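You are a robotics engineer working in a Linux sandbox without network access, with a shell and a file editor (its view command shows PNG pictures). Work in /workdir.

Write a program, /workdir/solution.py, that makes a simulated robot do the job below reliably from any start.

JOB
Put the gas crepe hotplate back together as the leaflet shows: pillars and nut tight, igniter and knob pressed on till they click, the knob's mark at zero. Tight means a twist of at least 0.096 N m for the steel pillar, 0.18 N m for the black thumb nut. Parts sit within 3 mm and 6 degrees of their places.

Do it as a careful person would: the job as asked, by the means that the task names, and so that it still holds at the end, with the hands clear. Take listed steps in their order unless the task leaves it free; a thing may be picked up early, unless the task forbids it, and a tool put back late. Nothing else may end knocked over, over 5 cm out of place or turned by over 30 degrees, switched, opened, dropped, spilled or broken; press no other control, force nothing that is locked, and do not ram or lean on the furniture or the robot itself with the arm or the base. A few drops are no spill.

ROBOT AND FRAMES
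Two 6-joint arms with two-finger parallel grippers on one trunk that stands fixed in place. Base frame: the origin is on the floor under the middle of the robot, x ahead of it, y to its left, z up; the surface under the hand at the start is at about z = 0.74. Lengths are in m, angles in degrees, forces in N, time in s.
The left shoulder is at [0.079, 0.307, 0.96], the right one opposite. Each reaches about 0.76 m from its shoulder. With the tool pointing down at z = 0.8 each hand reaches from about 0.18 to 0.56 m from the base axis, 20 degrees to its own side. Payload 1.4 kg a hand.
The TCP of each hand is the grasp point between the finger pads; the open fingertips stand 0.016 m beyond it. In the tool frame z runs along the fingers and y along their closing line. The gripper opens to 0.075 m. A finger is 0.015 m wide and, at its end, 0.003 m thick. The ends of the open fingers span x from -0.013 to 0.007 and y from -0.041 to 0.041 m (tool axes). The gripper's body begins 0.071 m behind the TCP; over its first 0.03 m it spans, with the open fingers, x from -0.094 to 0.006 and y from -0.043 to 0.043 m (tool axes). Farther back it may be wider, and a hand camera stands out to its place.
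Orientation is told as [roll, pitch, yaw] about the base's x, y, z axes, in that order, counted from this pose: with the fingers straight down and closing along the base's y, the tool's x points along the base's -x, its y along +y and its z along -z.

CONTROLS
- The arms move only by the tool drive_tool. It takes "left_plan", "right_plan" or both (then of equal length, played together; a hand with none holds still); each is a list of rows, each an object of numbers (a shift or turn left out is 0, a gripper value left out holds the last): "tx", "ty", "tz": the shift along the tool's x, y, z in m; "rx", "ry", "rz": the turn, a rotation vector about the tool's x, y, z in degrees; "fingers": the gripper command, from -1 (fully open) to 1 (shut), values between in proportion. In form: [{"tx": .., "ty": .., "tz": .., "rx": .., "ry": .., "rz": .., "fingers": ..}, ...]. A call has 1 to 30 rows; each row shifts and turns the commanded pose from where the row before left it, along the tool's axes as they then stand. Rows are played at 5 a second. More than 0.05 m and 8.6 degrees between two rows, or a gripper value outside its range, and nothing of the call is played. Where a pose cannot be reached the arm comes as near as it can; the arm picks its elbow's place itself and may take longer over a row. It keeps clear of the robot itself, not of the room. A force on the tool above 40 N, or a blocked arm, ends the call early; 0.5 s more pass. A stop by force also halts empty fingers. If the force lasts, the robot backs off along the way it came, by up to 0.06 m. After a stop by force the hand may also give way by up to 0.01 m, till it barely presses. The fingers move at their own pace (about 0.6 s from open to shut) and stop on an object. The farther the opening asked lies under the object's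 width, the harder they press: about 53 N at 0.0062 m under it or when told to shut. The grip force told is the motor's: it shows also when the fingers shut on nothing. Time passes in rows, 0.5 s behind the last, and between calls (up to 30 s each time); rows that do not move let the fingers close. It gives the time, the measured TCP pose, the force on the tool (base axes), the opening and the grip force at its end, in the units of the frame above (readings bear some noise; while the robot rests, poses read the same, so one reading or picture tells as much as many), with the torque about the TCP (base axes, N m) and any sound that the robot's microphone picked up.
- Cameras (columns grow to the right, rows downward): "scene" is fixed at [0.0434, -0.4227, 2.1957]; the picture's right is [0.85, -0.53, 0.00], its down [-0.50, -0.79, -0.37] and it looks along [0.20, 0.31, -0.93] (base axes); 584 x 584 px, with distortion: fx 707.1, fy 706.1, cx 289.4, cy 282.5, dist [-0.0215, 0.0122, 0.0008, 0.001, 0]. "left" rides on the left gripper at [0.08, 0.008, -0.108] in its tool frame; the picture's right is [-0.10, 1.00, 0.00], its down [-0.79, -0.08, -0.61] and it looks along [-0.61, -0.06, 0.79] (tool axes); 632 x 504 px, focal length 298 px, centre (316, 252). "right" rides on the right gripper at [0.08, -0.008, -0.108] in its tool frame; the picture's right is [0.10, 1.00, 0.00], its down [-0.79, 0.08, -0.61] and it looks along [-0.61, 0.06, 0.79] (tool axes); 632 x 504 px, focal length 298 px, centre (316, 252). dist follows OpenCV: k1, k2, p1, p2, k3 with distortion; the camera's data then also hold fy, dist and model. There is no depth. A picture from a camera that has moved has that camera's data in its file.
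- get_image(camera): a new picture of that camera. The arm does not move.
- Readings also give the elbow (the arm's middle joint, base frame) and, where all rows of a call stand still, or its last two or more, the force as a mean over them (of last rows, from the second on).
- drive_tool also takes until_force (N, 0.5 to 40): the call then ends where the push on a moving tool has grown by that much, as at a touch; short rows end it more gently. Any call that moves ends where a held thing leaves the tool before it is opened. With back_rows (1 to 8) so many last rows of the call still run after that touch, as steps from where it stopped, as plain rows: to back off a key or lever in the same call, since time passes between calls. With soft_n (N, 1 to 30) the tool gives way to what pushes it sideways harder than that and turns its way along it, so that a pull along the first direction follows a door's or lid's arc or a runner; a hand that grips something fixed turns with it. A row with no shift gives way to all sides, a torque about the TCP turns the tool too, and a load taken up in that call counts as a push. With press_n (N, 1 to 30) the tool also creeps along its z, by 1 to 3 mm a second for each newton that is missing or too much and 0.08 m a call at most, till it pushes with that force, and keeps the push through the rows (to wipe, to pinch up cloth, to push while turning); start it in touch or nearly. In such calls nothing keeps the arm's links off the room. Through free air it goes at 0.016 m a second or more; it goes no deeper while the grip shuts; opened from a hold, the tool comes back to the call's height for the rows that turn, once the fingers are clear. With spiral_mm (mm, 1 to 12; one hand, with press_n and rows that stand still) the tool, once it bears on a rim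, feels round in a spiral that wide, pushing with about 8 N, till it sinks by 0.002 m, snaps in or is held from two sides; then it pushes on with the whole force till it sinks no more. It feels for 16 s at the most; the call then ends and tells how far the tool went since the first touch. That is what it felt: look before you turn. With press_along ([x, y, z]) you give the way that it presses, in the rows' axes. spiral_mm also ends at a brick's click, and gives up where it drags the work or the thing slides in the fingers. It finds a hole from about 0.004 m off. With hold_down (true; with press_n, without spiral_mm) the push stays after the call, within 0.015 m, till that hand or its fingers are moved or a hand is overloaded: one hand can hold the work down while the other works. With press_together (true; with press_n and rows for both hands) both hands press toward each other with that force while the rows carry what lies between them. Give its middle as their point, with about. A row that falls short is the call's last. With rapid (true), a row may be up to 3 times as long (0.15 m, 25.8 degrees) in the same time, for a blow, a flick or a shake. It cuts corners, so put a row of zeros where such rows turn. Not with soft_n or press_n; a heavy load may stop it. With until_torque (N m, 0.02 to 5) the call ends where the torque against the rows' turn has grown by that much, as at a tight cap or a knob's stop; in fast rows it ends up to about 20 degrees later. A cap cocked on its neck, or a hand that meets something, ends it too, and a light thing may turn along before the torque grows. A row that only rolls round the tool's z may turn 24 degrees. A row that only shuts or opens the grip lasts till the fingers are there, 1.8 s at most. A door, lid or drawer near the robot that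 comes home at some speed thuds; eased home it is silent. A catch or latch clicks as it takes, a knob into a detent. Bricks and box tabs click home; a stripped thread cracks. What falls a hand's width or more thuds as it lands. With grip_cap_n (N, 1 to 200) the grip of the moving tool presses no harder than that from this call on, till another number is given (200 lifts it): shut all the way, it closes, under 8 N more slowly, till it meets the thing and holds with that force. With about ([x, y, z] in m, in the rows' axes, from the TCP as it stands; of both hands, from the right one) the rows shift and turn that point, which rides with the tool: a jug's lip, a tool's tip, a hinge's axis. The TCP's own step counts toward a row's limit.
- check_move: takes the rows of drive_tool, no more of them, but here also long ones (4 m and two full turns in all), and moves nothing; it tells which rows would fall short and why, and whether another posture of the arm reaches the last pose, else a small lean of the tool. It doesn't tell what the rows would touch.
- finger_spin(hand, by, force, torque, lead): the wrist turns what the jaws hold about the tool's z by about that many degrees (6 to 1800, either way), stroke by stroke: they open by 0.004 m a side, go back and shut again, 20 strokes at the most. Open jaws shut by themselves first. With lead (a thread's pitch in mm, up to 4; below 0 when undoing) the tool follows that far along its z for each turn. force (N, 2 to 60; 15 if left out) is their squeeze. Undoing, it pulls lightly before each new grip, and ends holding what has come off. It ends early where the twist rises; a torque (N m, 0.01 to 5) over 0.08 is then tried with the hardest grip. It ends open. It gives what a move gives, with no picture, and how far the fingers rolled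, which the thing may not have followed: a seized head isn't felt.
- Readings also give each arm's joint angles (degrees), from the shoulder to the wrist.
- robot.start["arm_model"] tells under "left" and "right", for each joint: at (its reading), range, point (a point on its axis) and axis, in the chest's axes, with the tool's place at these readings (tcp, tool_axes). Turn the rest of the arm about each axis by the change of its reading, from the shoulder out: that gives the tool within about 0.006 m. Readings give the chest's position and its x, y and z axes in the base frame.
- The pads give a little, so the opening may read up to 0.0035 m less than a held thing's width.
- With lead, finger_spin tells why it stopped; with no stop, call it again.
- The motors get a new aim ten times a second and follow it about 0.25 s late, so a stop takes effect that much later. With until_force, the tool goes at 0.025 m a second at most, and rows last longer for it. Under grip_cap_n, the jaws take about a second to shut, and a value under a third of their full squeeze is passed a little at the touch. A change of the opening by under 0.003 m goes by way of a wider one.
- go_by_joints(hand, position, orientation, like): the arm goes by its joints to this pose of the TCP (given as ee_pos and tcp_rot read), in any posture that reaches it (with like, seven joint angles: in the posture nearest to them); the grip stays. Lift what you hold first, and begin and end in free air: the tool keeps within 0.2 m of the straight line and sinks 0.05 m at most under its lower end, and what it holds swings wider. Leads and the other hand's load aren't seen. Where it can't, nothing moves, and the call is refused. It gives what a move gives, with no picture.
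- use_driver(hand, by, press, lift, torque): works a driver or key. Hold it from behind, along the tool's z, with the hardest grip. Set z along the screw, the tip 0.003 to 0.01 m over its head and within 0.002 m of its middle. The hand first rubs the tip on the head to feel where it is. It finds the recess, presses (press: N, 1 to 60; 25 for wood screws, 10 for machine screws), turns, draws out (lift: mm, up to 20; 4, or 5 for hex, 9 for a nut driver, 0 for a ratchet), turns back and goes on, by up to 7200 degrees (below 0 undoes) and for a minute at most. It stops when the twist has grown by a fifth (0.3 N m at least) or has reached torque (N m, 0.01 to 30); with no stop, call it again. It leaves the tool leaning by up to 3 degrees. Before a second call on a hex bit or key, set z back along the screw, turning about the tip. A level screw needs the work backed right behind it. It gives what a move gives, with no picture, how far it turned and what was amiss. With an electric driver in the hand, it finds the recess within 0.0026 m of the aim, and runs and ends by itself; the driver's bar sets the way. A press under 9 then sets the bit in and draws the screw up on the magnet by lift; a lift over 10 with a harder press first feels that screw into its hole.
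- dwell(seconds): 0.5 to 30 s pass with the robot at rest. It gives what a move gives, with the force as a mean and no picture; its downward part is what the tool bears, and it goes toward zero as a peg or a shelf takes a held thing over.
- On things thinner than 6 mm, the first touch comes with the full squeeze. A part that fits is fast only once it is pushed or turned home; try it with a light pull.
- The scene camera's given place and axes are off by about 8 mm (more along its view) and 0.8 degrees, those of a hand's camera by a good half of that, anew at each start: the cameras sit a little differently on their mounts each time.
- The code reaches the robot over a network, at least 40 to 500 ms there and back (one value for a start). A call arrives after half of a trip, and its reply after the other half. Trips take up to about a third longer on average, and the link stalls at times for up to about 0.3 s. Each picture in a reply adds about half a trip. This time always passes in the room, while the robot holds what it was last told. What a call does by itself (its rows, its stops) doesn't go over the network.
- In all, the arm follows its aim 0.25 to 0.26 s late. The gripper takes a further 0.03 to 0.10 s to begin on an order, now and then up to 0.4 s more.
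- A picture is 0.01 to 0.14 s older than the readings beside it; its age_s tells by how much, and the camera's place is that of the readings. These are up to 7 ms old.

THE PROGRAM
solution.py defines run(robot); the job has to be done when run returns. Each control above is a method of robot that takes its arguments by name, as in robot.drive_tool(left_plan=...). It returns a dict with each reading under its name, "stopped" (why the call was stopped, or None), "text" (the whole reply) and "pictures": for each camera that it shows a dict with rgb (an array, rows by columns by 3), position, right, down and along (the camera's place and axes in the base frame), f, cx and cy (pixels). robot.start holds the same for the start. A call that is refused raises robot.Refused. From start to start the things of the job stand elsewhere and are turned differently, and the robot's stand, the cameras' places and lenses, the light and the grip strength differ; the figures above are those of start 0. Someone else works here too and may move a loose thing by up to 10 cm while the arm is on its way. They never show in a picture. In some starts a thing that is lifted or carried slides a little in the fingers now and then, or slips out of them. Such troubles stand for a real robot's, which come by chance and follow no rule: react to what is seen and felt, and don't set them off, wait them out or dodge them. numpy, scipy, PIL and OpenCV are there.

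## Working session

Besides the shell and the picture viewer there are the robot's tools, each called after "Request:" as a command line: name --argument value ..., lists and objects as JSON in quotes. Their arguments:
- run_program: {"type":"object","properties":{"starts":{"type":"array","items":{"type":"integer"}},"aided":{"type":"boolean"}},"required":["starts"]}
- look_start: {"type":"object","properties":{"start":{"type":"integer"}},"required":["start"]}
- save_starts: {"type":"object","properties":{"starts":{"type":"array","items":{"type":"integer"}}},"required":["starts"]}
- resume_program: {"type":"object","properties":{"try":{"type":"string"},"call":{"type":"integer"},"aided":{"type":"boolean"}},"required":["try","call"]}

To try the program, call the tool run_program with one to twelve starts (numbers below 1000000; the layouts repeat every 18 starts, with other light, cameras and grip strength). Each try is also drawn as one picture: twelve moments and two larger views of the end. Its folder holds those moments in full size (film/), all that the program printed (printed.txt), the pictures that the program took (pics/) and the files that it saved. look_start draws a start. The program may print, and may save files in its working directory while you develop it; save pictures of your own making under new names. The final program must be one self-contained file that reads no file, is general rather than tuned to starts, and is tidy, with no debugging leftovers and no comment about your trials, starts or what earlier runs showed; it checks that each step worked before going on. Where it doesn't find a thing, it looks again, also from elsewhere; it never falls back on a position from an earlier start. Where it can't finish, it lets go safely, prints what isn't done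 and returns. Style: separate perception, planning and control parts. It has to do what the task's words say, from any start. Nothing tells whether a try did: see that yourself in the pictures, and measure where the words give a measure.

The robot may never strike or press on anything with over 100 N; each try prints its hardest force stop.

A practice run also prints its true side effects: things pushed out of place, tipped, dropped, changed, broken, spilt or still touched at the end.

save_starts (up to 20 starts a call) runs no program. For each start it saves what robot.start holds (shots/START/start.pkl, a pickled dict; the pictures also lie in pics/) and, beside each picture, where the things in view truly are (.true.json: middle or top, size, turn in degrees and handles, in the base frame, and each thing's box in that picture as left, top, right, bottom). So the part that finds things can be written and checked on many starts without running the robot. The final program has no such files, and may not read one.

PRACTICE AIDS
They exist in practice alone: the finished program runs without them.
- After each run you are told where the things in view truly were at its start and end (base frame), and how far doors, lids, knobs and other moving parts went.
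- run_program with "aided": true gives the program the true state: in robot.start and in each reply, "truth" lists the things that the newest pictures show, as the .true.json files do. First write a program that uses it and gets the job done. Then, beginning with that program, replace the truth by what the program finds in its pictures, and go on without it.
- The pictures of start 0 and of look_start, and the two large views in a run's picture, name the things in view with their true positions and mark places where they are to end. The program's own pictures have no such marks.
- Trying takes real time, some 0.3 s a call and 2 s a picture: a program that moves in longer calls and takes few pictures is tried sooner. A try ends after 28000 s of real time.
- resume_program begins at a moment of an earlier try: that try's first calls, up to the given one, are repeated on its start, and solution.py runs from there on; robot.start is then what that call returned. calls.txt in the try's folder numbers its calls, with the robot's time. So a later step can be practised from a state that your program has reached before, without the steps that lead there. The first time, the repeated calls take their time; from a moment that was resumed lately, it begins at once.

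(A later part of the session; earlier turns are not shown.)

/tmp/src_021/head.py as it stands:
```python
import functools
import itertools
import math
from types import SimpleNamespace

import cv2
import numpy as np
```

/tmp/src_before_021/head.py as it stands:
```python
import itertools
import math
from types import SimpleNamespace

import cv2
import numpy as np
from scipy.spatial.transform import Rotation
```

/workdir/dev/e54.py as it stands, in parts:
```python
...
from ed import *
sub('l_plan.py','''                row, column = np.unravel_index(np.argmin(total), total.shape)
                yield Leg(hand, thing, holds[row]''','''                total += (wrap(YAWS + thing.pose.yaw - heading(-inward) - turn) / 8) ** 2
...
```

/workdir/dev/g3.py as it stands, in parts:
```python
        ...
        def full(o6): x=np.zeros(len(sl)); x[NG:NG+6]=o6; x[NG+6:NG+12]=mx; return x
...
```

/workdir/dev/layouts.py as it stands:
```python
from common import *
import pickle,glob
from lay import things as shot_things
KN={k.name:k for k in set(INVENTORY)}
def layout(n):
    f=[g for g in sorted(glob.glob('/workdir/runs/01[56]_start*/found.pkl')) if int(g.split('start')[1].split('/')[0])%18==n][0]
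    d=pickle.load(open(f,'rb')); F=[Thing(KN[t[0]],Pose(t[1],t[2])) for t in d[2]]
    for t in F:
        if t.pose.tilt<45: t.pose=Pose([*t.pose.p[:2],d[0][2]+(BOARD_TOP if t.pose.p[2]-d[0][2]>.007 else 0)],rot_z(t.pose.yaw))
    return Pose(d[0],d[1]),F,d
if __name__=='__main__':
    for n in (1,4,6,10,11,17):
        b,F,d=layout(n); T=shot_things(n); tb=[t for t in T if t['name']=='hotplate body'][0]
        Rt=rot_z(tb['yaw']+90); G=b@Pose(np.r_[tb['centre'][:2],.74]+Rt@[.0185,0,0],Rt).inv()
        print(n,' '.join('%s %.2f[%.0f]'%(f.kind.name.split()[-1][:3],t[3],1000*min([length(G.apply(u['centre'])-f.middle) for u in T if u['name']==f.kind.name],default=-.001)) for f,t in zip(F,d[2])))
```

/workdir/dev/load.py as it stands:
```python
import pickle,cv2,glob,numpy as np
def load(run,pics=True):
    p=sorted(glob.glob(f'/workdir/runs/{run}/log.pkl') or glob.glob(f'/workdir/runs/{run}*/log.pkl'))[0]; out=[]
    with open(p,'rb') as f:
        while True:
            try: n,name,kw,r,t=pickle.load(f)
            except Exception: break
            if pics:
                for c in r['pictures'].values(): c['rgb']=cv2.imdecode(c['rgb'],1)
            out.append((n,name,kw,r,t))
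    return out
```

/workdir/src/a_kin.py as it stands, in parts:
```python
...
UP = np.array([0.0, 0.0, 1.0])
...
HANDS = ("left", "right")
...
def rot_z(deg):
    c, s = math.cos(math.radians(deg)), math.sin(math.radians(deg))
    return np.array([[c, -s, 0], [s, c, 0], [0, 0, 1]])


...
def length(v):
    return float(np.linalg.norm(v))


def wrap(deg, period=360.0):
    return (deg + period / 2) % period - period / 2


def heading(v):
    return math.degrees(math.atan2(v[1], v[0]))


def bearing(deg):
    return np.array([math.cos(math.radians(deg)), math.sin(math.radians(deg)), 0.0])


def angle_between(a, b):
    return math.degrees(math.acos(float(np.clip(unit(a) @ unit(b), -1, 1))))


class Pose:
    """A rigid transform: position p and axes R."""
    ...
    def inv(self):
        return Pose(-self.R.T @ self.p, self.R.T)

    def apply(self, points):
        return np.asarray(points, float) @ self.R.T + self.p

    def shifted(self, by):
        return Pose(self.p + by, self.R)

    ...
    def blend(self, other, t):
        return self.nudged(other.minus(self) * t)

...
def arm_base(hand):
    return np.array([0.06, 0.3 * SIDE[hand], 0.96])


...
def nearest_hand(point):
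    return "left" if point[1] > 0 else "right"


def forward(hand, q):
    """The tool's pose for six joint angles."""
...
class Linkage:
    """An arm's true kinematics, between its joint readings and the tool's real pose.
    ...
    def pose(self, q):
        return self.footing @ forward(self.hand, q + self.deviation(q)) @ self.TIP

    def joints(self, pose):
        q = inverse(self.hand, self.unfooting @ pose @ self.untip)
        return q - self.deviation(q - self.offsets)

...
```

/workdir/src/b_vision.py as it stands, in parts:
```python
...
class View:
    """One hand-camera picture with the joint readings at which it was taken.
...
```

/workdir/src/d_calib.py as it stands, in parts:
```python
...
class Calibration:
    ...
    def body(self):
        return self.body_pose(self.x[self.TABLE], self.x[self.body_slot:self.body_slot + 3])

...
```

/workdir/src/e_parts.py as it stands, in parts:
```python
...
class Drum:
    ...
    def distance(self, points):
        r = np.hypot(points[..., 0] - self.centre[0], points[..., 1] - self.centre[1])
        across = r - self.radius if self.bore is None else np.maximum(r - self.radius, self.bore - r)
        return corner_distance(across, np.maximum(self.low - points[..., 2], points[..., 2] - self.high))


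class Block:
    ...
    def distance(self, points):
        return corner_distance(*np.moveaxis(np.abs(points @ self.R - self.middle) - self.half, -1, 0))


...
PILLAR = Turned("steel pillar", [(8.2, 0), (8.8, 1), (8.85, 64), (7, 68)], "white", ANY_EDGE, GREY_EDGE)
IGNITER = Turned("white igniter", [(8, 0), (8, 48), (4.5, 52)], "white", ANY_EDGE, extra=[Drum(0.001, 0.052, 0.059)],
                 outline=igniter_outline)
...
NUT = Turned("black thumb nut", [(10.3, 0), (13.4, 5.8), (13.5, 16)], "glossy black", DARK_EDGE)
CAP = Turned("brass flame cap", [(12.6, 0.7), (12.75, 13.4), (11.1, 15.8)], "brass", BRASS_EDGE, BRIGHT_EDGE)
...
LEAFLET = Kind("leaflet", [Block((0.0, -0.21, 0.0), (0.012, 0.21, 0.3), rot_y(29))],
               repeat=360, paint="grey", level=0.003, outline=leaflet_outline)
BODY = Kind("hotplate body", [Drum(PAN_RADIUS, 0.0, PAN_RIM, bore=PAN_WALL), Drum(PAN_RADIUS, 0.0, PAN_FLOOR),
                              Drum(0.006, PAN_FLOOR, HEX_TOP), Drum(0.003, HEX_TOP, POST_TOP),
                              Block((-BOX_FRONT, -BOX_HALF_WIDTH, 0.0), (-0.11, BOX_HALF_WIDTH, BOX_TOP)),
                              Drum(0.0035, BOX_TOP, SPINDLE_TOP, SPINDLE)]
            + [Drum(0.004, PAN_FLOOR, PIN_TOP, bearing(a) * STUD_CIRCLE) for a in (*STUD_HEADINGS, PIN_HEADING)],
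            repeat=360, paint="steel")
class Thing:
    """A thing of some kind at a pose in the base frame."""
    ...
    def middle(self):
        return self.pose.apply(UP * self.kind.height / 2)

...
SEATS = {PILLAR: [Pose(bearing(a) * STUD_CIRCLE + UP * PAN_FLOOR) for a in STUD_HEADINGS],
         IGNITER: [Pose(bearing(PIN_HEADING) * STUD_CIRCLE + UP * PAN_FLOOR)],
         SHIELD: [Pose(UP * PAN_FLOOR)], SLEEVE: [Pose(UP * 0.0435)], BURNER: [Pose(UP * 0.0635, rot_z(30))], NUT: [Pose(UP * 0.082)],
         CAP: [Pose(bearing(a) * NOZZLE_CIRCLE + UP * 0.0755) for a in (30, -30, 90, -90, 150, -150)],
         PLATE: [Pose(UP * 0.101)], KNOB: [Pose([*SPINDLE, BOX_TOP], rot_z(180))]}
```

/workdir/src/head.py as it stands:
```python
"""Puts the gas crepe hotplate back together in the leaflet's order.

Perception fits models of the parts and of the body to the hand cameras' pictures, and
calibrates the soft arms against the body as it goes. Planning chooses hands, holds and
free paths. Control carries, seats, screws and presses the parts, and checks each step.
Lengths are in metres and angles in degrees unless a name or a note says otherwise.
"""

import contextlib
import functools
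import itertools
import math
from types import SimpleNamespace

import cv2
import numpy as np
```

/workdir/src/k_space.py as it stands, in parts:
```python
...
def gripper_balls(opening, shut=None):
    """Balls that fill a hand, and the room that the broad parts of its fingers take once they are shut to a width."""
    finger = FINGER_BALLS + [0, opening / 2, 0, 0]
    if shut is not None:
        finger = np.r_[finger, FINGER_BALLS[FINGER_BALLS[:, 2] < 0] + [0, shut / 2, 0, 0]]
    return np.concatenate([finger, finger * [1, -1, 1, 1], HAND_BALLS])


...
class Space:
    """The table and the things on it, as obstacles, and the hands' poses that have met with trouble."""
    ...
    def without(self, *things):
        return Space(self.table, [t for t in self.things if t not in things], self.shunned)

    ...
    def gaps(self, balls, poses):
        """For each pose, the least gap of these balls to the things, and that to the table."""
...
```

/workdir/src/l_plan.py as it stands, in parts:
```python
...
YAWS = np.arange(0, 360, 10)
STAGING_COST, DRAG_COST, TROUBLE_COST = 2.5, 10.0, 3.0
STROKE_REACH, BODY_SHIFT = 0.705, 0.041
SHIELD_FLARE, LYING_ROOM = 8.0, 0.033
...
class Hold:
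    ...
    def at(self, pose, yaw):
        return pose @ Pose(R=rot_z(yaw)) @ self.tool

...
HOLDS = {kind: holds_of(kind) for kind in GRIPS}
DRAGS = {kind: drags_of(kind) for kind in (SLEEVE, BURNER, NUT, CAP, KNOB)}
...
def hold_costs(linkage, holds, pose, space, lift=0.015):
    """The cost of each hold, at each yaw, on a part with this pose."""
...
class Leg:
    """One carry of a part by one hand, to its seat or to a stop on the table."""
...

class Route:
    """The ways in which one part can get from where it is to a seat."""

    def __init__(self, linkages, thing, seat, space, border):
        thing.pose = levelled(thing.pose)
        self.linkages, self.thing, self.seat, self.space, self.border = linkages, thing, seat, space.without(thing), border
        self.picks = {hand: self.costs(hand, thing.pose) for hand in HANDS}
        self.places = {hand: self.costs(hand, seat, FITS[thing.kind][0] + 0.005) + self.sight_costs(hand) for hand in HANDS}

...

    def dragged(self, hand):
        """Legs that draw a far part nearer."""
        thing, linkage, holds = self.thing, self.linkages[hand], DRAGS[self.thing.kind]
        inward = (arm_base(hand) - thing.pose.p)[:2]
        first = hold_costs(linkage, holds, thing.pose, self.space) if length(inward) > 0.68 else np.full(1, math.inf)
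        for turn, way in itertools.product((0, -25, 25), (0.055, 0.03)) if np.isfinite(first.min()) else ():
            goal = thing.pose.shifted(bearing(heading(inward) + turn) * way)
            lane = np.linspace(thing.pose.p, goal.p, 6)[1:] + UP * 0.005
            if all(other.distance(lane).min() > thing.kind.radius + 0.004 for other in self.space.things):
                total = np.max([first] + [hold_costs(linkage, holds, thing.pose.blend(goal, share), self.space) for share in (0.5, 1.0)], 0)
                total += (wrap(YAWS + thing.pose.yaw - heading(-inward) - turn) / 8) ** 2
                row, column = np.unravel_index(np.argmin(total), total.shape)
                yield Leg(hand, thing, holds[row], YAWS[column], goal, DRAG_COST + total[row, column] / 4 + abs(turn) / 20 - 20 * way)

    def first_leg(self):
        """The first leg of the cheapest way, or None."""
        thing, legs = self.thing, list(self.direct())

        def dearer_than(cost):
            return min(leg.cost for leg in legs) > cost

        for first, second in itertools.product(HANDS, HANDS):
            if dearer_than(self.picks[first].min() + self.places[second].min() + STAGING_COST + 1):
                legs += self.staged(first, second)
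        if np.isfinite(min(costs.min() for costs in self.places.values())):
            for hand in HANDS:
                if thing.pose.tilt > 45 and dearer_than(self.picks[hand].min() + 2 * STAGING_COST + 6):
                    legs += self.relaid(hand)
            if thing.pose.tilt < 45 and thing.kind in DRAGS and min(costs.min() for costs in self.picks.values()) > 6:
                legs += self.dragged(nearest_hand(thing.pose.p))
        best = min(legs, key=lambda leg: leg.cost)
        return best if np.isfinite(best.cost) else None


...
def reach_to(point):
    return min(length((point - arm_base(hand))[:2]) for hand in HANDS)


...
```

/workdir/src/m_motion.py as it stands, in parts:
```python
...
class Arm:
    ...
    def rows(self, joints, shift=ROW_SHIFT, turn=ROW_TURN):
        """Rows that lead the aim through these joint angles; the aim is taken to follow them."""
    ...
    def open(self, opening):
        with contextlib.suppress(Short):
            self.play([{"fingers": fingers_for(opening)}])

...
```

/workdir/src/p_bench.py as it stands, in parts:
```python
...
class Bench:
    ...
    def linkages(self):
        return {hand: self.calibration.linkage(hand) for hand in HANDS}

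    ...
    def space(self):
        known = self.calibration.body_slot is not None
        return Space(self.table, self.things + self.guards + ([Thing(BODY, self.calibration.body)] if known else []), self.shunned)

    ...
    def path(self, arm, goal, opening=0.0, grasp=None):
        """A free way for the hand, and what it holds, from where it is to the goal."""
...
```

```bash
cd /workdir/dev; cat > y5.py <<'EOF'
from layouts import *
import common
b,F,d=layout(13)
sh=np.array([.552,-.087,.74])-b.p; b=b.shifted(sh)
for t in F: t.pose=t.pose.shifted(sh)
nut=[t for t in F if t.kind is NUT][0]; print(nut.pose.p); nut.pose=Pose([.780,-.160,.74])
def table(space,tag):
    L=Linkage('right',np.zeros(10)); holds=DRAGS[NUT]; sp=space.without(nut)
    inward=(arm_base('right')-nut.pose.p)[:2]; first=hold_costs(L,holds,nut.pose,sp); rows=[]
    for turn,way in itertools.product((0,-25,25,40,55),(.055,.03,.018)):
        goal=nut.pose.shifted(bearing(heading(inward)+turn)*way)
        C=np.max([first]+[hold_costs(L,holds,nut.pose.blend(goal,s),sp) for s in (.5,1.)],0)
        al=(wrap(YAWS-heading(-inward)-turn)/8)**2
        for r,c in zip(*np.nonzero(np.isfinite(C))):
            T=holds[r].at(nut.pose,YAWS[c]); q=L.joints(T)
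            g,fl=sp.gaps(gripper_balls(0.0),[T,holds[r].at(goal,YAWS[c])])
            tot=10+(C[r,c]+al[c])/4+abs(turn)/20-20*way
            rows.append((tot,q[2],'tot %.1f turn %d way %.3f lean %.0f hook %.0f yaw %d cost %.1f al %.1f q %s gap %s floor %.1f'%(tot,turn,way,angle_between(T.R[:,2],-UP),holds[r].cost,YAWS[c],C[r,c],al[c],np.round(q,1),np.round(g*1e3,1),fl[0]*1e3)))
    print(tag); [print('  ',x[2]) for x in sorted(rows)[:6]]; print('  --'); [print('  ',x[2]) for x in sorted(x for x in rows if x[1]>37)[:6]]
table(Space(.74,F),'before')
for kind,seats in SEATS.items():
    if kind is NUT: break
    for t,s in zip([t for t in F if t.kind is kind],seats): t.pose=b@s; t.seat=s
table(Space(.74,F),'after')
print([(t.kind.name,np.round(t.pose.p,3),round(t.pose.yaw)) for t in F if t.kind is LEAFLET])
EOF
python3 y5.py; python3 - <<'EOF'
import pickle,glob,numpy as np
np.set_printoptions(precision=1,suppress=True,linewidth=200)
for f in sorted(glob.glob('/workdir/runs/02[346]_*/found.pkl'))[::3]:
    d=pickle.load(open(f,'rb')); print(f[-22:-10],d[4][16:26])
EOF
```

```text
[ 0.7753 -0.1645  0.74  ]
before
   tot 10.8 turn 0 way 0.055 lean 63 hook 0 yaw 20 cost 6.5 al 1.3 q [ 12.9  89.2  35.5  -8.4  83.6 -93.1] gap [30.  28.2] floor 1.8
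   tot 10.9 turn 0 way 0.055 lean 63 hook 0 yaw 0 cost 6.3 al 1.9 q [ 9.7 88.8 36.2 -8.5 98.6 94.6] gap [30.   8.6] floor 1.8
   tot 11.2 turn 0 way 0.055 lean 60 hook 4 yaw 20 cost 8.1 al 1.3 q [ 12.9  87.9  35.   -3.5  83.8 -93.4] gap [30. 30.] floor 9.4
   tot 11.3 turn 0 way 0.055 lean 60 hook 4 yaw 0 cost 7.7 al 1.9 q [ 9.7 87.5 35.7 -3.7 98.4 95. ] gap [30.   8.1] floor 9.4
   tot 11.3 turn 0 way 0.030 lean 63 hook 0 yaw 20 cost 6.5 al 1.3 q [ 12.9  89.2  35.5  -8.4  83.6 -93.1] gap [30. 30.] floor 1.8
   tot 11.4 turn 0 way 0.055 lean 63 hook 4 yaw 20 cost 8.6 al 1.3 q [ 12.9  86.8  40.  -10.5  83.6 -93.1] gap [30. 30.] floor 3.8
  --
   tot 11.4 turn 0 way 0.055 lean 63 hook 4 yaw 20 cost 8.6 al 1.3 q [ 12.9  86.8  40.  -10.5  83.6 -93.1] gap [30. 30.] floor 3.8
   tot 11.5 turn 0 way 0.055 lean 63 hook 4 yaw 0 cost 8.6 al 1.9 q [  9.8  86.6  40.6 -10.6  98.7  94.6] gap [30.   7.6] floor 3.8
   tot 11.9 turn 0 way 0.030 lean 63 hook 4 yaw 20 cost 8.6 al 1.3 q [ 12.9  86.8  40.  -10.5  83.6 -93.1] gap [30. 30.] floor 3.8
   tot 12.0 turn 0 way 0.030 lean 63 hook 4 yaw 0 cost 8.6 al 1.9 q [  9.8  86.6  40.6 -10.6  98.7  94.6] gap [30.  20.1] floor 3.8
   tot 12.1 turn 0 way 0.018 lean 63 hook 4 yaw 20 cost 8.6 al 1.3 q [ 12.9  86.8  40.  -10.5  83.6 -93.1] gap [30. 30.] floor 3.8
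   tot 12.3 turn 0 way 0.018 lean 63 hook 4 yaw 0 cost 8.6 al 1.9 q [  9.8  86.6  40.6 -10.6  98.7  94.6] gap [30.  27.5] floor 3.8
after
   tot 11.8 turn 25 way 0.055 lean 63 hook 0 yaw 30 cost 6.2 al 0.6 q [ 10.4  88.6  36.4  -7.5  72.5 -99.1] gap [11.9 12. ] floor 1.8
   tot 12.2 turn 25 way 0.055 lean 60 hook 4 yaw 30 cost 7.7 al 0.6 q [  10.4   87.3   35.8   -2.5   73.  -100. ] gap [15.  12.2] floor 9.4
   tot 12.3 turn 25 way 0.030 lean 63 hook 0 yaw 30 cost 6.2 al 0.6 q [ 10.4  88.6  36.4  -7.5  72.5 -99.1] gap [11.9 10.1] floor 1.8
   tot 12.4 turn 25 way 0.055 lean 63 hook 4 yaw 30 cost 8.6 al 0.6 q [ 10.3  86.4  40.6  -9.5  72.4 -99.1] gap [11.3 12. ] floor 3.8
   tot 12.5 turn 25 way 0.055 lean 60 hook 0 yaw 30 cost 8.8 al 0.6 q [ 10.6  90.1  30.5  -0.   73.1 -99.9] gap [15.1 12. ] floor 7.1
   tot 12.6 turn 25 way 0.018 lean 63 hook 0 yaw 30 cost 6.2 al 0.6 q [ 10.4  88.6  36.4  -7.5  72.5 -99.1] gap [11.9  9.9] floor 1.8
  --
   tot 12.4 turn 25 way 0.055 lean 63 hook 4 yaw 30 cost 8.6 al 0.6 q [ 10.3  86.4  40.6  -9.5  72.4 -99.1] gap [11.3 12. ] floor 3.8
   tot 12.9 turn 25 way 0.030 lean 63 hook 4 yaw 30 cost 8.6 al 0.6 q [ 10.3  86.4  40.6  -9.5  72.4 -99.1] gap [11.3 10.6] floor 3.8
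   tot 13.2 turn 25 way 0.018 lean 63 hook 4 yaw 30 cost 8.6 al 0.6 q [ 10.3  86.4  40.6  -9.5  72.4 -99.1] gap [11.3  9.9] floor 3.8
   tot 13.6 turn 0 way 0.018 lean 63 hook 4 yaw 30 cost 10.0 al 5.6 q [ 10.3  86.4  40.6  -9.5  72.4 -99.1] gap [11.3  2.8] floor 3.8
   tot 14.8 turn 40 way 0.055 lean 63 hook 4 yaw 30 cost 8.6 al 6.9 q [ 10.3  86.4  40.6  -9.5  72.4 -99.1] gap [11.3 25.9] floor 3.8
   tot 15.3 turn 40 way 0.030 lean 63 hook 4 yaw 30 cost 8.6 al 6.9 q [ 10.3  86.4  40.6  -9.5  72.4 -99.1] gap [11.3 18. ] floor 3.8
[('leaflet', array([0.761, 0.251, 0.74 ]), 4)]
023_start181 [ 0.2 -0.2  0.2  0.7 -0.3 -1.1 -4.3  0.6 -0.  -0.1]
023_start184 [-0.1 -0.3 -0.1  0.2 -1.3 -1.5 -5.8 -1.   0.1 -0.1]
023_start188 [ 0.3 -0.3  0.3 -0.3 -0.5 -1.6 -0.3  1.3 -0.2 -0.2]
023_start195 [-0.5 -0.1  0.1  1.4 -0.2  1.4  8.  -0.5  0.1  0. ]
024_start200 [-0.2 -0.2  0.2  0.7  1.4 -2.6 -0.3  0.3  0.1  0.1]
024_start203 [-0.4 -0.1  0.2  2.2 -0.6  0.8  0.8 -3.7 -0.1 -0. ]
024_start206 [ 0.4 -0.4  0.4 -0.3 -0.3 -1.7  0.1  1.6 -0.2 -0.2]
024_start209 [-0.4 -0.2  0.6  1.8 -0.9 -3.3  3.9 -0.4 -0.2 -0.2]
026_start212 [ 0.2 -0.3  0.3  0.6  1.  -3.6 -3.3 -0.6  0.  -0. ]
026_start215 [-0.2  0.3 -0.   3.3  1.4  4.9  2.  -1.8  0.1  0. ]
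026_start218 [-0.5 -0.   0.1  0.8  1.4 -2.1  3.3 -0.5  0.1  0. ]
026_start221 [-0.5 -0.1  0.2  2.3 -0.7  0.5  1.9 -3.  -0.1 -0.2]
```

```bash
cd /workdir/dev; cat > y6.py <<'EOF'
from layouts import *
import common,json,os
b,F,d=layout(13)
sh=np.array([.552,-.087,.74])-b.p; b=b.shifted(sh)
for t in F: t.pose=t.pose.shifted(sh)
nut=[t for t in F if t.kind is NUT][0]
for kind,seats in SEATS.items():
    if kind is NUT: break
    for t,s in zip([t for t in F if t.kind is kind],seats): t.pose=b@s; t.seat=s
rng=np.random.default_rng(1)
for k in range(14):
    err=rng.normal(size=10)*[.3,.2,.3,1.2,1,2.5,4,2,.1,.1]+[0,0,.2,1.2,0,0,0,0,0,0]
    Ls={h:Linkage(h,err) for h in HANDS}
    nut.pose=Pose(np.array([.780,-.160,.74])+rng.normal(size=3)*[.003,.003,.0015],rot_z(rng.uniform(0,10)))
    leg=Route(Ls,nut,b@SEATS[NUT][0],Space(.74,F),d[3]).first_leg()
    if not leg: print('none'); continue
    T=leg.hold.at(nut.pose,leg.yaw)
    print(np.round(nut.pose.p*1e3,1),'e4 %.1f e6 %.1f x %.1f'%(err[3],err[5],err[6]),'| cost %.1f hook %.0f lean %.0f head %.0f dir %.0f'%(leg.cost,leg.hold.cost,angle_between(T.R[:,2],-UP),heading(T.R[:,2]),heading(nut.pose.p-leg.goal.p)),np.round(Ls['right'].joints(T),1))
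for f in sorted(glob.glob('/workdir/runs/027_start229/pics/*_right.json')):
    n=int(os.path.basename(f)[:3])
    if 478<n<530:
        d=json.load(open(f)); d['rgb']=np.zeros((504,632,3),np.uint8)
        v=View(d,'right',0.03); P=forward('right',v.q)
        print(n,np.round(P.p*1000),'q',np.round(v.q,1),'lean %.0f'%angle_between(P.R[:,2],-UP))
EOF
python3 y6.py; sed -n 425,441p ../runs/027_start229/calls.txt | awk '{printf "%s %s %s | ", $1,$2,substr($4,1,3)} END{print ""}'
```

```text
425 1012.9 dri | 426 1014.8 dri | 427 1016.7 dri | 428 1018.6 dri | 429 1020.4 dri | 430 1022.0 dri | 431 1023.9 dri | 432 1025.7 dri | 433 1027.3 dri | 434 1029.1 dri | 435 1030.2 dri | 436 1033.0 dri | 437 1033.1 get | 438 1041.5 dri | 439 1041.6 get | 440 1044.4 dri | 441 1047.0 dri | Traceback (most recent call last):
  File "/workdir/dev/y6.py", line 15, in <module>
    leg=Route(Ls,nut,b@SEATS[NUT][0],Space(.74,F),d[3]).first_leg()
                                                  ~^^^
IndexError: tuple index out of range
```

```bash
cd /workdir; grep -v "#DBG" src/p_bench.py | sed -n 1,92p;  grep -v "#DBG" src/p_bench.py | sed -n 122,270p
```

```text
# ======================================================================================
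# Control: the work bench, its calibration and the survey of the table
# ======================================================================================

# Points that the survey looks at, in the body's frame; y is counted toward the looking hand's side.
SURVEY = [(-0.2, 0.06), (-0.21, 0.2), (-0.23, 0.33), (-0.23, 0.46), (-0.17, 0.52), (-0.13, 0.42), (-0.14, 0.28),
          (0.04, 0.46), (0.2, 0.36), (0.1, 0.24), (0.2, 0.1)]
INVENTORY = [LEAFLET, PLATE, SHIELD, BURNER, BOARD, SLEEVE, KNOB, NUT, IGNITER] + [PILLAR] * 3 + [CAP] * 6
SURE_MERIT = 0.4


class Bench:
    """The robot with all that it knows of the table."""

    def __init__(self, robot):
        self.robot, self.calibration = robot, Calibration()
        self.arms = {hand: Arm(robot, hand, self.calibration) for hand in HANDS}
        self.things, self.shunned, self.wood, self.border, self.busy = [], [], {}, None, None
        self.guards, self.body_checked = [], False

    @property
    def table(self):
        return self.calibration.table

    @property
    def arm(self):
        """The arm that is at work."""
        return self.arms[self.busy]

    @property
    def linkages(self):
        return {hand: self.calibration.linkage(hand) for hand in HANDS}

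    @property
    def space(self):
        known = self.calibration.body_slot is not None
        return Space(self.table, self.things + self.guards + ([Thing(BODY, self.calibration.body)] if known else []), self.shunned)

    def take_arm(self, hand):
        """The arm to work with; the other one goes to rest first."""
        if self.busy != hand:
            self.park(OTHER[hand])
            self.busy = hand
        return self.arms[hand]

    def park(self, hand):
        arm, self.busy = self.arms[hand], hand
        try:
            self.travel(arm, rest_pose(hand))
        except (Short, Blocked):
            self.travel(arm, Pose([0.36, 0.3 * SIDE[hand], 0.98], TOOL_DOWN))
            self.travel(arm, rest_pose(hand))

    def path(self, arm, goal, opening=0.0, grasp=None):
        """A free way for the hand, and what it holds, from where it is to the goal."""
        arm.drift = Pose()
        balls, space = gripper_balls(max(arm.opening, opening)), self.space
        if grasp:
            balls, space = np.r_[balls, load_balls(grasp.thing.kind, grasp.in_tool)], space.without(grasp.thing)
        way = plan_path(arm.linkage, arm.pose, within_reach(arm.linkage, goal), space, balls)
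        if way is None:
            raise Blocked(f"the {arm.hand} hand has no free way")
        return way

    def travel(self, arm, goal, opening=None, **options):
        arm.move(*self.path(arm, goal, opening or 0.0), opening=opening, **options)

    def sight(self, arm, view, held=None, slack=0.0, learn=False):
        """Matches a view with the body, which makes the arm's moves nearby exact. Tells whether it did."""
        clear = view.clear.copy()
        for thing in self.things:
            if thing is held or (thing.pose.p[2] > self.table + 0.03 and thing.kind is not SHIELD):
                thing.blot_out(view)
        matched = self.calibration.sight_body(view, learn, slack) or self.calibration.sight_body(view, False, slack, 4.0)
        if matched:
            arm.drift = view.camera @ (self.calibration.linkage(arm.hand).pose(view.q) @ view.mount).inv()
        view.clear = clear
        return matched

    def neighbours(self, thing):
        """The things that may hide a part of this one."""
        return [other for other in self.space.things if other is not thing
                and length((other.middle - thing.middle)[:2]) < thing.kind.radius + other.kind.radius + 0.08]

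    def surroundings(self, thing, view):
        """The neighbours of a thing; those that look like it are blotted out of the view."""
        others = self.neighbours(thing)
        for other in others:
            if other.kind is thing.kind:
                other.blot_out(view)
        return others

                self.park(idle)
        finally:
            self.guards, self.busy = [], busy

    def spot_body(self, views):
        for x, y in ((0.45, 0.05), (0.45, -0.1), (0.6, 0.2), (0.6, -0.2), (0.35, 0.3), (0.35, -0.3), (0.65, 0.0)):
            body = find_body(views, self.table)
            if body is not None:
                return body
            view = self.look_at("left" if y > 0 else "right", np.array([x, y, self.table]), 0.36, floor=0.18)
            views = [view] if view else []
        raise Setback("the hotplate's body was not found")

    def calibrate(self, hand, rough):
        """Views of the body from several sides tell the arm's errors and the body's place."""
        calibration, poses, views = self.calibration, [], []
        for count in (5, 2, 2):
            fresh = [self.look_at(hand, rough.apply([-0.03, 0.0, 0.05]), 0.24, poses, steep=0.3, floor=0.15) for _ in range(count)]
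            fresh = [view for view in fresh if view]
            if fresh and not views:
                calibration.learn_mount(fresh)
            if not self.wood:
                calibration.put_body(find_body(fresh[:2], self.table) or rough, 15, 6)
            views += fresh
            if calibration.learn_views(views):
                return views
        raise Setback(f"the {hand} camera could not be matched with the hotplate's body")

    def sweep(self, hand, shift=0.0):
        """Pictures of this hand's half of the table."""
        poses = []
        targets = [self.calibration.body.apply([x + shift, (y - shift) * SIDE[hand], 0.0]) for x, y in SURVEY]
        views = [self.look_at(hand, target, 0.28, poses, steep=2.0, floor=0.15) for target in targets]
        return [view for view in views if view]

    def chart(self, views, middle, reach, known, make=Chart):
        for view in views:
            dye(self.calibration.place_view(view), self.wood[view.hand])
        return make(views, self.table, middle, np.array(reach), [Thing(BODY, self.calibration.body), *known], self.border)

    def survey(self):
        """Calibrates both arms and finds all things; it looks again at what is doubtful or missing."""
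        self.calibration.reset()
        self.things, self.wood, self.border = [], {}, None
        rough, views = self.spot_body([arm.picture() for arm in self.arms.values()]), []
        for hand in HANDS:
            fresh = self.calibrate(hand, rough)
            rough = self.calibration.body
            fresh += self.sweep(hand)
            self.wood[hand] = wood_tint(fresh)
            views += fresh
        for shift in (0.04, -0.03, None):
            chart = self.chart(views, rough.p, (0.36, 0.66), [])
            self.things, self.border = chart.find(INVENTORY), chart.border
            doubtful = [thing for thing in self.things if thing.merit < SURE_MERIT and isinstance(thing.kind, Turned)]
            if shift is None or (len(self.things) == len(INVENTORY) and not doubtful):
                break
            for thing in sorted(doubtful, key=lambda thing: thing.middle[1]):
                views += self.close_views(thing.middle, 2)
            if len(self.things) < len(INVENTORY):
                views += [view for hand in HANDS for view in self.sweep(hand, shift)]
        for thing in self.things:
            if thing.pose.lies:
                self.examine(thing)

    def close_views(self, point, count, distance=0.22, floor=0.1):
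        hand, poses = nearest_hand(point), []
        return [view for view in (self.look_at(hand, point, distance, poses, floor=floor) for _ in range(count)) if view]

    def examine(self, thing):
        """Looks at a part that may have fallen from several sides, to learn just how it rests."""
        along = unit(thing.pose.R[:, 2] * [1, 1, 0]) if thing.pose.lies else bearing(0)
        sides = [UP + along, UP * 2 + np.cross(UP, along), UP - along, UP * 2 - np.cross(UP, along)]
        views = [self.look_at(nearest_hand(thing.middle), thing.middle, 0.2, floor=0.04, side=side) for side in sides]
        if any(views):
            thing.pose = orient_thing(thing, [view for view in views if view], self.neighbours(thing)).pose

    def locate_body(self, hand, shift=3.0, turn=2.0):
        """Measures the body's place anew; it has likely moved by no more than shift mm and turn degrees."""
        calibration, earlier, fitted = self.calibration, self.calibration.body_slot, 0
        riders = [(thing, calibration.body.inv() @ thing.pose) for thing in self.things if thing.pose.p[2] > self.table + 0.03]
        calibration.loosen_body(shift, turn)
        for attempt in range(3):
            poses, views, fitted = [], [], 0
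            while len(views) - fitted < 3 and fitted < 3:
                views.append(self.look_at(hand, calibration.body.apply([-0.05, 0.0, 0.05]), 0.24, poses, steep=0.3, floor=0.15))
                fitted += bool(views[-1]) and self.sight(self.arms[hand], views[-1], learn=True)
            if fitted < 2 and attempt < 2:
                calibration.put_body(self.spot_body([view for view in views if view]), 15, 6)
            elif fitted < 2:
                calibration.body_slot = earlier
            for thing, place in riders:
                thing.pose = calibration.body @ place
            if fitted >= 2:
                self.body_checked = True
                return
            hand = nearest_hand(calibration.body.p)
        raise Setback("the hotplate's body is not where it was")

    def search_near(self, kind, spot, views):
        """Looks round a spot for a thing that stands on the table, and then for one that has fallen anyhow."""
        spot, floor = np.r_[spot[:2], self.table], 0.14 if isinstance(kind, Turned) else 0.21
        for reach in (0.13, 0.22):
            views += self.close_views(spot, 3, 0.16 + reach, floor)
            for found in self.chart(views, spot, [reach + kind.radius] * 2, self.things).find([kind]):
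                if found.merit > SURE_MERIT + 0.1 * (kind is not PILLAR):
                    return found
        for toward in (90, 170, 190, 270, 0):
            views += self.close_views(spot + bearing(toward) * (0.06 + kind.radius), 1, 0.28, floor)
        heap = self.chart(views, spot, [0.24 + kind.radius] * 2, self.things, Heap)
        guesses = heap.guesses(kind)
        for _ in range(3):
            if guesses:
                guess, *others = guesses
                guesses = [other for other in others if length(other.middle - guess.middle) > 0.02]
                fresh = self.close_views(guess.middle, 4, 0.2 + kind.radius, floor)
                found, share = fit_fallen(guess, fresh, self.space.things, self.table) if len(fresh) > 1 else (None, 0.0)
                if share > 0.36 and heap.possible(found):
                    return found
        return None

    def find_anew(self, thing):
        self.things.remove(thing)
        return self.search(thing.kind, thing.middle)

    def search(self, kind, spot=None):
        """Looks for a missing thing round the spot where it was last, and then all over the table."""
        views = []
        found = None if spot is None else self.search_near(kind, spot, views)
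        for shift in (0.0, 0.04):
            if not found:
                views += [view for hand in HANDS for view in self.sweep(hand, shift)]
                found = next(iter(self.chart(views, self.calibration.body.p, (0.36, 0.66), self.things).find([kind])), None)
        if not found:
            raise Missing(f"a {kind.name} is not to be found")
        self.things.append(found)
        if found.pose.tilt > 45 or kind in TWO_ENDED:
            self.examine(found)
        return found
```

```bash
cd /workdir/dev; sed -i 's/Space(.74,F),d\[3\])/Space(.74,F+[Thing(BODY,b)]),np.float32(b.apply([[-.25,-.6,0],[.4,-.6,0],[.4,.6,0],[-.25,.6,0]])[:,None,:2]))/' y6.py; python3 y6.py
```

```text
none
none
none
none
none
none
[ 783.2 -166.8  739.8] e4 1.2 e6 1.2 x 3.5 | cost 14.0 hook 4 lean 63 head 44 dir 35 [   5.8   90.6   30.4   -0.4   56.3 -110.4]
[ 785.3 -160.3  739. ] e4 2.2 e6 1.7 x 4.9 | cost 14.7 hook 4 lean 63 head 43 dir 36 [   7.4   91.    30.4   -2.4   58.7 -109.5]
none
none
none
none
none
none
490 [538. -90. 897.] q [ 20.9  26.3 106.2  -5.4  79.8  -4.6] lean 54
492 [ 777. -168.  855.] q [   4.    78.2   38.5    4.9   47.8 -113.7] lean 67
495 [ 777. -165.  818.] q [   4.2   83.4   36.1    2.5   47.8 -113.8] lean 67
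502 [483. -82. 925.] q [25.7 45.5 53.1 67.2 86.2  2.8] lean 15
504 [449. -97. 917.] q [ 26.2  17.2 103.2  25.4  87.2   3.2] lean 34
506 [ 497. -143.  919.] q [ 13.3  32.2  79.   52.3  58.3 -66.8] lean 35
508 [ 645. -177.  965.] q [10.8 61.  21.  60.1 86.9  2.6] lean 38
510 [ 631. -180.  932.] q [10.8 61.4 25.6 60.9 86.9  2.6] lean 32
517 [483. -84. 912.] q [25.8 43.1 60.1 61.2 87.1  1.9] lean 16
519 [448. -98. 903.] q [ 26.4  17.  107.3  20.2  87.8   2.1] lean 36
521 [459. -37. 903.] q [ 37.5  35.5  76.3  52.  115.6  70.7] lean 30
```

```bash
cd /workdir; cat > /tmp/e.py <<'EOF'
import sys; sys.path.insert(0,'/workdir/dev'); from ed import *
cut('l_plan.py','    def dragged(self, hand):','    def first_leg(self):','')
sub('l_plan.py','legs += self.dragged(nearest_hand(thing.pose.p))','legs += drag_legs(self.linkages, thing, self.space)')
sub('l_plan.py','class Route:','''def drag_legs(linkages, thing, space):
    """Legs that draw a far part nearer."""
    hand, holds = nearest_hand(thing.pose.p), DRAGS[thing.kind]
    linkage, inward = linkages[hand], (arm_base(hand) - thing.pose.p)[:2]
    first = hold_costs(linkage, holds, thing.pose, space) if length(inward) > DRAG_REACH else np.full(1, math.inf)
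    for turn, way in itertools.product((0, -25, 25), (0.055, 0.03)) if np.isfinite(first.min()) else ():
        goal = thing.pose.shifted(bearing(heading(inward) + turn) * way)
        lane = np.linspace(thing.pose.p, goal.p, 6)[1:] + UP * 0.005
        if all(other.distance(lane).min() > thing.kind.radius + 0.004 for other in space.things):
            total = np.max([first] + [hold_costs(linkage, holds, thing.pose.blend(goal, share), space) for share in (0.5, 1.0)], 0)
            total += (wrap(YAWS + thing.pose.yaw - heading(-inward) - turn) / 8) ** 2
            row, column = np.unravel_index(np.argmin(total), total.shape)
            yield Leg(hand, thing, holds[row], YAWS[column], goal, DRAG_COST + total[row, column] / 4 + abs(turn) / 20 - 20 * way)


class Route:''')
sub('l_plan.py','STROKE_REACH, BODY_SHIFT = 0.705, 0.041','DRAG_REACH, STROKE_REACH, BODY_SHIFT = 0.68, 0.705, 0.041')
EOF
python3 /tmp/e.py; cd dev; cat lay.py | head -20; nproc; cat > y7.py <<'EOF'
from layouts import *
import common,time
from multiprocessing import Pool
def true_layout(n):
    b,F,d=layout(n); T=shot_things(n); tb=[t for t in T if t['name']=='hotplate body'][0]
    Rt=rot_z(tb['yaw']+90); G=Pose(np.r_[tb['centre'][:2],.74]+Rt@[.0195,0,0],Rt)@b.inv()
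    for t in F: t.pose=G@t.pose
    for t in F:
        L=[u for u in T if u['name']==t.kind.name and length(np.array(u['centre'][:2])-t.middle[:2])<.015]
        if L and t.pose.tilt<45 and t.kind in DRAGS: t.pose=Pose([*L[0]['centre'][:2],.74],t.pose.R)
    return G@b,F
def built(body): return [Thing(BODY,body)]+[Thing(k,body@s) for k in (PILLAR,IGNITER) for s in SEATS[k]]
def best(Ls,t,things):
    leg=min(drag_legs(Ls,t,Space(.74,things)),key=lambda l:l.cost,default=None)
    if leg is None or not np.isfinite(leg.cost): return 'none   '
    return '%.1f/%.0f'%(leg.cost,Ls[leg.hand].joints(leg.hold.at(t.pose,leg.yaw))[2])
def one(n):
    b,F=true_layout(n); out=[]; rng=np.random.default_rng(n)
    for t in F:
        if t.kind in DRAGS and reach_to(t.pose.p)>.685:
            out.append('%d %s %s reach %.3f body %s'%(n,t.kind.name,np.round(t.pose.p,3),reach_to(t.pose.p),np.round(b.p,3)))
            p0=t.pose.p
            for k in range(3):
                err=rng.normal(size=10)*[.3,.2,.3,1.2,1,2.5,4,2,.1,.1]+[0,0,.2,1.2,0,0,0,0,0,0]
                Ls={h:Linkage(h,err) for h in HANDS}; t.pose=Pose(p0+rng.normal(size=3)*[.002,.002,.001],rot_z(rng.uniform(0,10))); t0=time.time()
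                pick=hold_costs(Ls[nearest_hand(p0)],HOLDS[t.kind],t.pose,Space(.74,built(b))).min()
                out.append('     pick %.1f  drag %s  free %s  (%.1fs)'%(pick,best(Ls,t,built(b)),best(Ls,t,[]),time.time()-t0))
    return '\n'.join(out)
if __name__=='__main__':
    with Pool(4) as p:
        for s in p.imap(one,range(18)):
            if s: print(s,flush=True)
EOF
time timeout 560 python3 y7.py
```

```text
import json,glob,numpy as np
def things(s):
    T={}
    for f in sorted(glob.glob(f'/workdir/shots/{s}/pics/*.true.json')):
        for t in json.load(open(f))['things']: T[(t['name'],tuple(t['centre']))]=t
    return list(T.values())
if __name__=='__main__':
  for s in range(18):
    T=things(s); o=[]
    for n,k in (('hotplate body','B'),('baking plate','PL'),('blue drip shield','SH'),('copper sleeve','SL'),('star burner','BU'),('black thumb nut','N'),('white igniter','I'),('steel pillar','P'),('brass flame cap','c')):
        L=[t for t in T if t['name']==n]
        o.append(k+' '+' '.join('(%d,%d%s%s)'%(t['centre'][0]*1000,t['centre'][1]*1000,',z%d'%(t['foot_top_z'][0]*1000) if t['foot_top_z'][0]>.7415 else '',',T%d'%t['tilt'] if t['tilt']>2 else '') for t in L))
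    print(s,' '.join(o), [t['name'] for t in T if t['name'] not in ('hotplate body','baking plate','blue drip shield','copper sleeve','star burner','black thumb nut','white igniter','steel pillar','brass flame cap')])
2
1 black thumb nut [0.699 0.031 0.74 ] reach 0.693 body [0.444 0.175 0.74 ]
     pick 2.7  drag 9.6/35  free 9.5/47  (5.2s)
     pick 2.3  drag 9.5/44  free 9.5/44  (5.1s)
     pick 2.4  drag 9.5/39  free 9.5/39  (5.0s)
3 copper sleeve [ 0.751 -0.057  0.74 ] reach 0.732 body [0.544 0.025 0.74 ]
     pick inf  drag 12.0/35  free 11.3/37  (6.9s)
     pick inf  drag 10.1/36  free 9.9/36  (7.2s)
     pick inf  drag 10.0/39  free 9.9/39  (7.1s)
4 brass flame cap [ 0.755 -0.173  0.74 ] reach 0.707 body [ 0.494 -0.025  0.74 ]
     pick 5.2  drag 9.6/38  free 9.6/46  (4.9s)
     pick 6.0  drag 9.6/44  free 9.6/44  (4.7s)
     pick 3.3  drag 9.6/45  free 9.6/45  (4.8s)
6 black thumb nut [ 0.693 -0.038  0.74 ] reach 0.685 body [0.462 0.187 0.74 ]
     pick 2.0  drag 9.4/51  free 9.4/51  (4.8s)
     pick 2.1  drag 9.4/46  free 9.4/46  (4.7s)
     pick 2.1  drag 9.4/49  free 9.4/49  (4.6s)
12 brass flame cap [0.714 0.065 0.74 ] reach 0.695 body [0.46  0.178 0.74 ]
     pick 5.6  drag 10.2/42  free 9.5/49  (5.0s)
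     pick 3.8  drag 9.9/42  free 9.4/42  (4.9s)
     pick 3.8  drag 10.1/35  free 9.5/41  (5.0s)
13 black thumb nut [ 0.78 -0.16  0.74] reach 0.733 body [ 0.551 -0.088  0.74 ]
     pick inf  drag 13.5/32  free 10.0/36  (4.5s)
     pick inf  drag none     free 10.4/35  (2.2s)
     pick inf  drag none     free 11.2/36  (1.9s)
14 brass flame cap [0.694 0.017 0.74 ] reach 0.694 body [0.49 0.08 0.74]
     pick inf  drag none     free 9.5/47  (2.4s)
     pick inf  drag none     free 9.4/46  (2.4s)
     pick inf  drag none     free 9.5/40  (2.4s)
15 copper sleeve [ 0.79  -0.133  0.74 ] reach 0.749 body [0.555 0.021 0.74 ]
     pick inf  drag 14.9/32  free 14.5/32  (5.5s)
     pick inf  drag 16.4/28  free 16.4/28  (4.9s)
     pick inf  drag 13.4/36  free 13.3/35  (4.4s)
15 black thumb nut [ 0.766 -0.206  0.74 ] reach 0.712 body [0.555 0.021 0.74 ]
     pick 2.8  drag 9.6/46  free 9.6/46  (2.6s)
     pick 5.5  drag 9.6/44  free 9.6/44  (2.1s)
     pick 6.8  drag 9.7/44  free 9.7/44  (2.1s)
16 copper sleeve [ 0.792 -0.288  0.74 ] reach 0.732 body [0.556 0.176 0.74 ]
     pick inf  drag 10.0/36  free 10.0/36  (6.3s)
     pick inf  drag 10.8/33  free 10.8/33  (4.2s)
     pick inf  drag 11.8/32  free 11.8/32  (4.3s)
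17 copper sleeve [ 0.726 -0.51   0.74 ] reach 0.698 body [ 0.552 -0.082  0.74 ]
     pick 3.3  drag 9.5/40  free 9.5/40  (6.4s)
     pick 3.1  drag 9.5/49  free 9.5/49  (4.9s)
     pick 2.9  drag 9.5/48  free 9.5/48  (4.3s)
real	0m43.062s
user	1m20.872s
sys	0m0.171s
```

```bash
cd /workdir/dev; cat > y8.py <<'EOF'
from y7 import *
def job(a):
    b,F=true_layout(13); t=[t for t in F if t.kind is NUT][0]; p0=t.pose.p; out=[]
    for d in (.022,.030,.041):
        s=bearing(a)*d; rng=np.random.default_rng(5); r=[]
        for k in range(4):
            err=rng.normal(size=10)*[.3,.2,.3,1.2,1,2.5,4,2,.1,.1]+[0,0,.2,1.2,0,0,0,0,0,0]
            Ls={h:Linkage(h,err) for h in HANDS}; t.pose=Pose(p0+rng.normal(size=3)*[.002,.002,.001],rot_z(rng.uniform(0,10)))
            r.append(best(Ls,t,built(b.shifted(s))))
        rim=b.apply(np.concatenate([x.corners for x in BODY.solids[1:5]])*[1,1,0]+UP*.01)
        g=sorted((round(1e3*o.distance(rim+s).min()),o.kind.name[-5:]) for o in F)[:3]
        out.append('%d %.3f %s %s'%(a,d,r,g))
    return '\n'.join(out)
if __name__=='__main__':
    with Pool(2) as p:
        for s in p.imap(job,(90,105,120,135,150,165)): print(s,flush=True)
    b,F=true_layout(14); t=[t for t in F if t.kind is CAP and t.pose.p[0]>.68][0]; rng=np.random.default_rng(5);p0=t.pose.p
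    for k in range(6):
        err=rng.normal(size=10)*[.3,.2,.3,1.2,1,2.5,4,2,.1,.1]+[0,0,.2,1.2,0,0,0,0,0,0]; t.pose=Pose(p0+rng.normal(size=3)*[.002,.002,.001],rot_z(rng.uniform(0,10)))
        print([round(hold_costs(Linkage(h,err),HOLDS[CAP],t.pose,Space(.74,built(b))).min(),1) for h in HANDS])
EOF
time python3 y8.py; grep -h "== body\|slide\| body [0-9]" /workdir/runs/026_start218/trace.txt | head -14 | cut -c1-160
```

```text
90 0.022 ['13.7/31', '14.1/30', '13.1/35', '13.2/32'] [(24, 'plate'), (34, 'e cap'), (51, 'e cap')]
90 0.030 ['13.7/31', '14.1/30', '13.1/35', '13.2/32'] [(16, 'plate'), (37, 'e cap'), (53, 'e cap')]
90 0.041 ['12.6/38', '13.3/37', '12.8/37', '12.2/34'] [(5, 'plate'), (42, 'e cap'), (57, 'e cap')]
105 0.022 ['13.7/31', '14.1/30', '13.1/35', '13.2/32'] [(25, 'plate'), (29, 'e cap'), (46, 'e cap')]
105 0.030 ['13.1/38', '14.1/30', '13.1/35', '12.6/34'] [(18, 'plate'), (29, 'e cap'), (46, 'e cap')]
105 0.041 ['12.6/38', '12.8/37', '12.5/37', '12.2/34'] [(8, 'plate'), (32, 'e cap'), (47, 'e cap')]
120 0.022 ['13.7/31', '14.1/30', '13.1/35', '13.2/32'] [(23, 'e cap'), (28, 'plate'), (40, 'e cap')]
120 0.030 ['12.8/38', '14.1/30', '13.1/35', '12.3/34'] [(21, 'e cap'), (22, 'plate'), (38, 'e cap')]
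120 0.041 ['12.6/38', '12.8/37', '12.5/37', '12.2/34'] [(13, 'plate'), (22, 'e cap'), (37, 'e cap')]
135 0.022 ['13.7/31', '14.1/30', '13.1/35', '13.2/32'] [(18, 'e cap'), (32, 'plate'), (35, 'e cap')]
135 0.030 ['12.8/38', '14.1/30', '13.1/35', '12.2/34'] [(14, 'e cap'), (27, 'plate'), (31, 'e cap')]
135 0.041 ['12.6/38', '12.8/37', '12.5/37', '12.2/34'] [(11, 'e cap'), (20, 'plate'), (26, 'e cap')]
150 0.022 ['13.7/31', '14.1/30', '13.1/35', '13.2/32'] [(14, 'e cap'), (31, 'e cap'), (37, 'plate')]
150 0.030 ['12.9/32', '14.1/30', '13.1/35', '12.4/34'] [(8, 'e cap'), (25, 'e cap'), (34, 'plate')]
150 0.041 ['12.6/38', '12.8/37', '12.5/37', '12.2/34'] [(1, 'e cap'), (17, 'e cap'), (29, 'plate')]
165 0.022 ['13.7/31', '14.1/30', '13.1/35', '13.2/32'] [(13, 'e cap'), (30, 'e cap'), (43, 'plate')]
165 0.030 ['13.7/31', '14.1/30', '13.1/35', '13.2/32'] [(5, 'e cap'), (22, 'e cap'), (41, 'plate')]
165 0.041 ['12.6/38', '13.3/37', '12.2/32', '12.1/34'] [(-6, 'e cap'), (11, 'e cap'), (40, 'plate')]
[np.float64(inf), np.float64(20.3)]
[np.float64(inf), np.float64(inf)]
[np.float64(inf), np.float64(20.9)]
[np.float64(inf), np.float64(15.0)]
[np.float64(inf), np.float64(inf)]
[np.float64(inf), np.float64(inf)]
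68 121s == body left 2.627440011054788 [-37.2  17.3   0. ] 
77 155s slide 3.0 0.07 [-2.8  1.  -0.4 -1.6 -3.   0.2] [17.5, -8.0, 0.0] 
78 157s slide 4.5 0.17 [-6.4  2.7 -1.3 -1.5 -2.7  0.3] [12.5, -5.6, 0.6] 
79 159s slide 6.0 0.33 [-11.6   6.6  -0.7  -1.3  -2.5   0.4] [21.2, -9.1, -0.9] 
80 162s slide 7.5 0.51 [-18.3  10.   -2.   -1.   -1.9   0.6] [14.3, -6.3, -0.4] 
81 164s slide 9.0 0.75 [-26.7  15.9  -2.1  -0.6  -1.3   0.7] [14.6, -6.3, 0.5] 
82 166s slide 10.5 0.89 [-32.9  16.   -2.9  -0.4  -0.9   0.5] [14.0, -6.6, -0.5] 
83 168s slide 12.0 0.98 [-35.4  19.6  -2.7  -0.   -0.    0.6] [10.8, -4.6, 0.6] 
93 188s body 3 3 [638.   17.1 741. ] 1.7810353199702629 
130 258s body 3 3 [637.6  16.1 741.2] 1.6548539361099903 
142 276s body 3 3 [637.7  17.1 741.4] 1.8534190599104932 
265 552s body 3 3 [640.2  16.9 741.4] 1.2195980501541044 
566 1271s body 3 3 [640.1  17.8 741.4] 1.0792242685341762 
684 1498s body 3 3 [640.3  17.6 741.4] 1.151981129118606 
real	0m40.581s
user	1m19.768s
sys	0m0.096s
```

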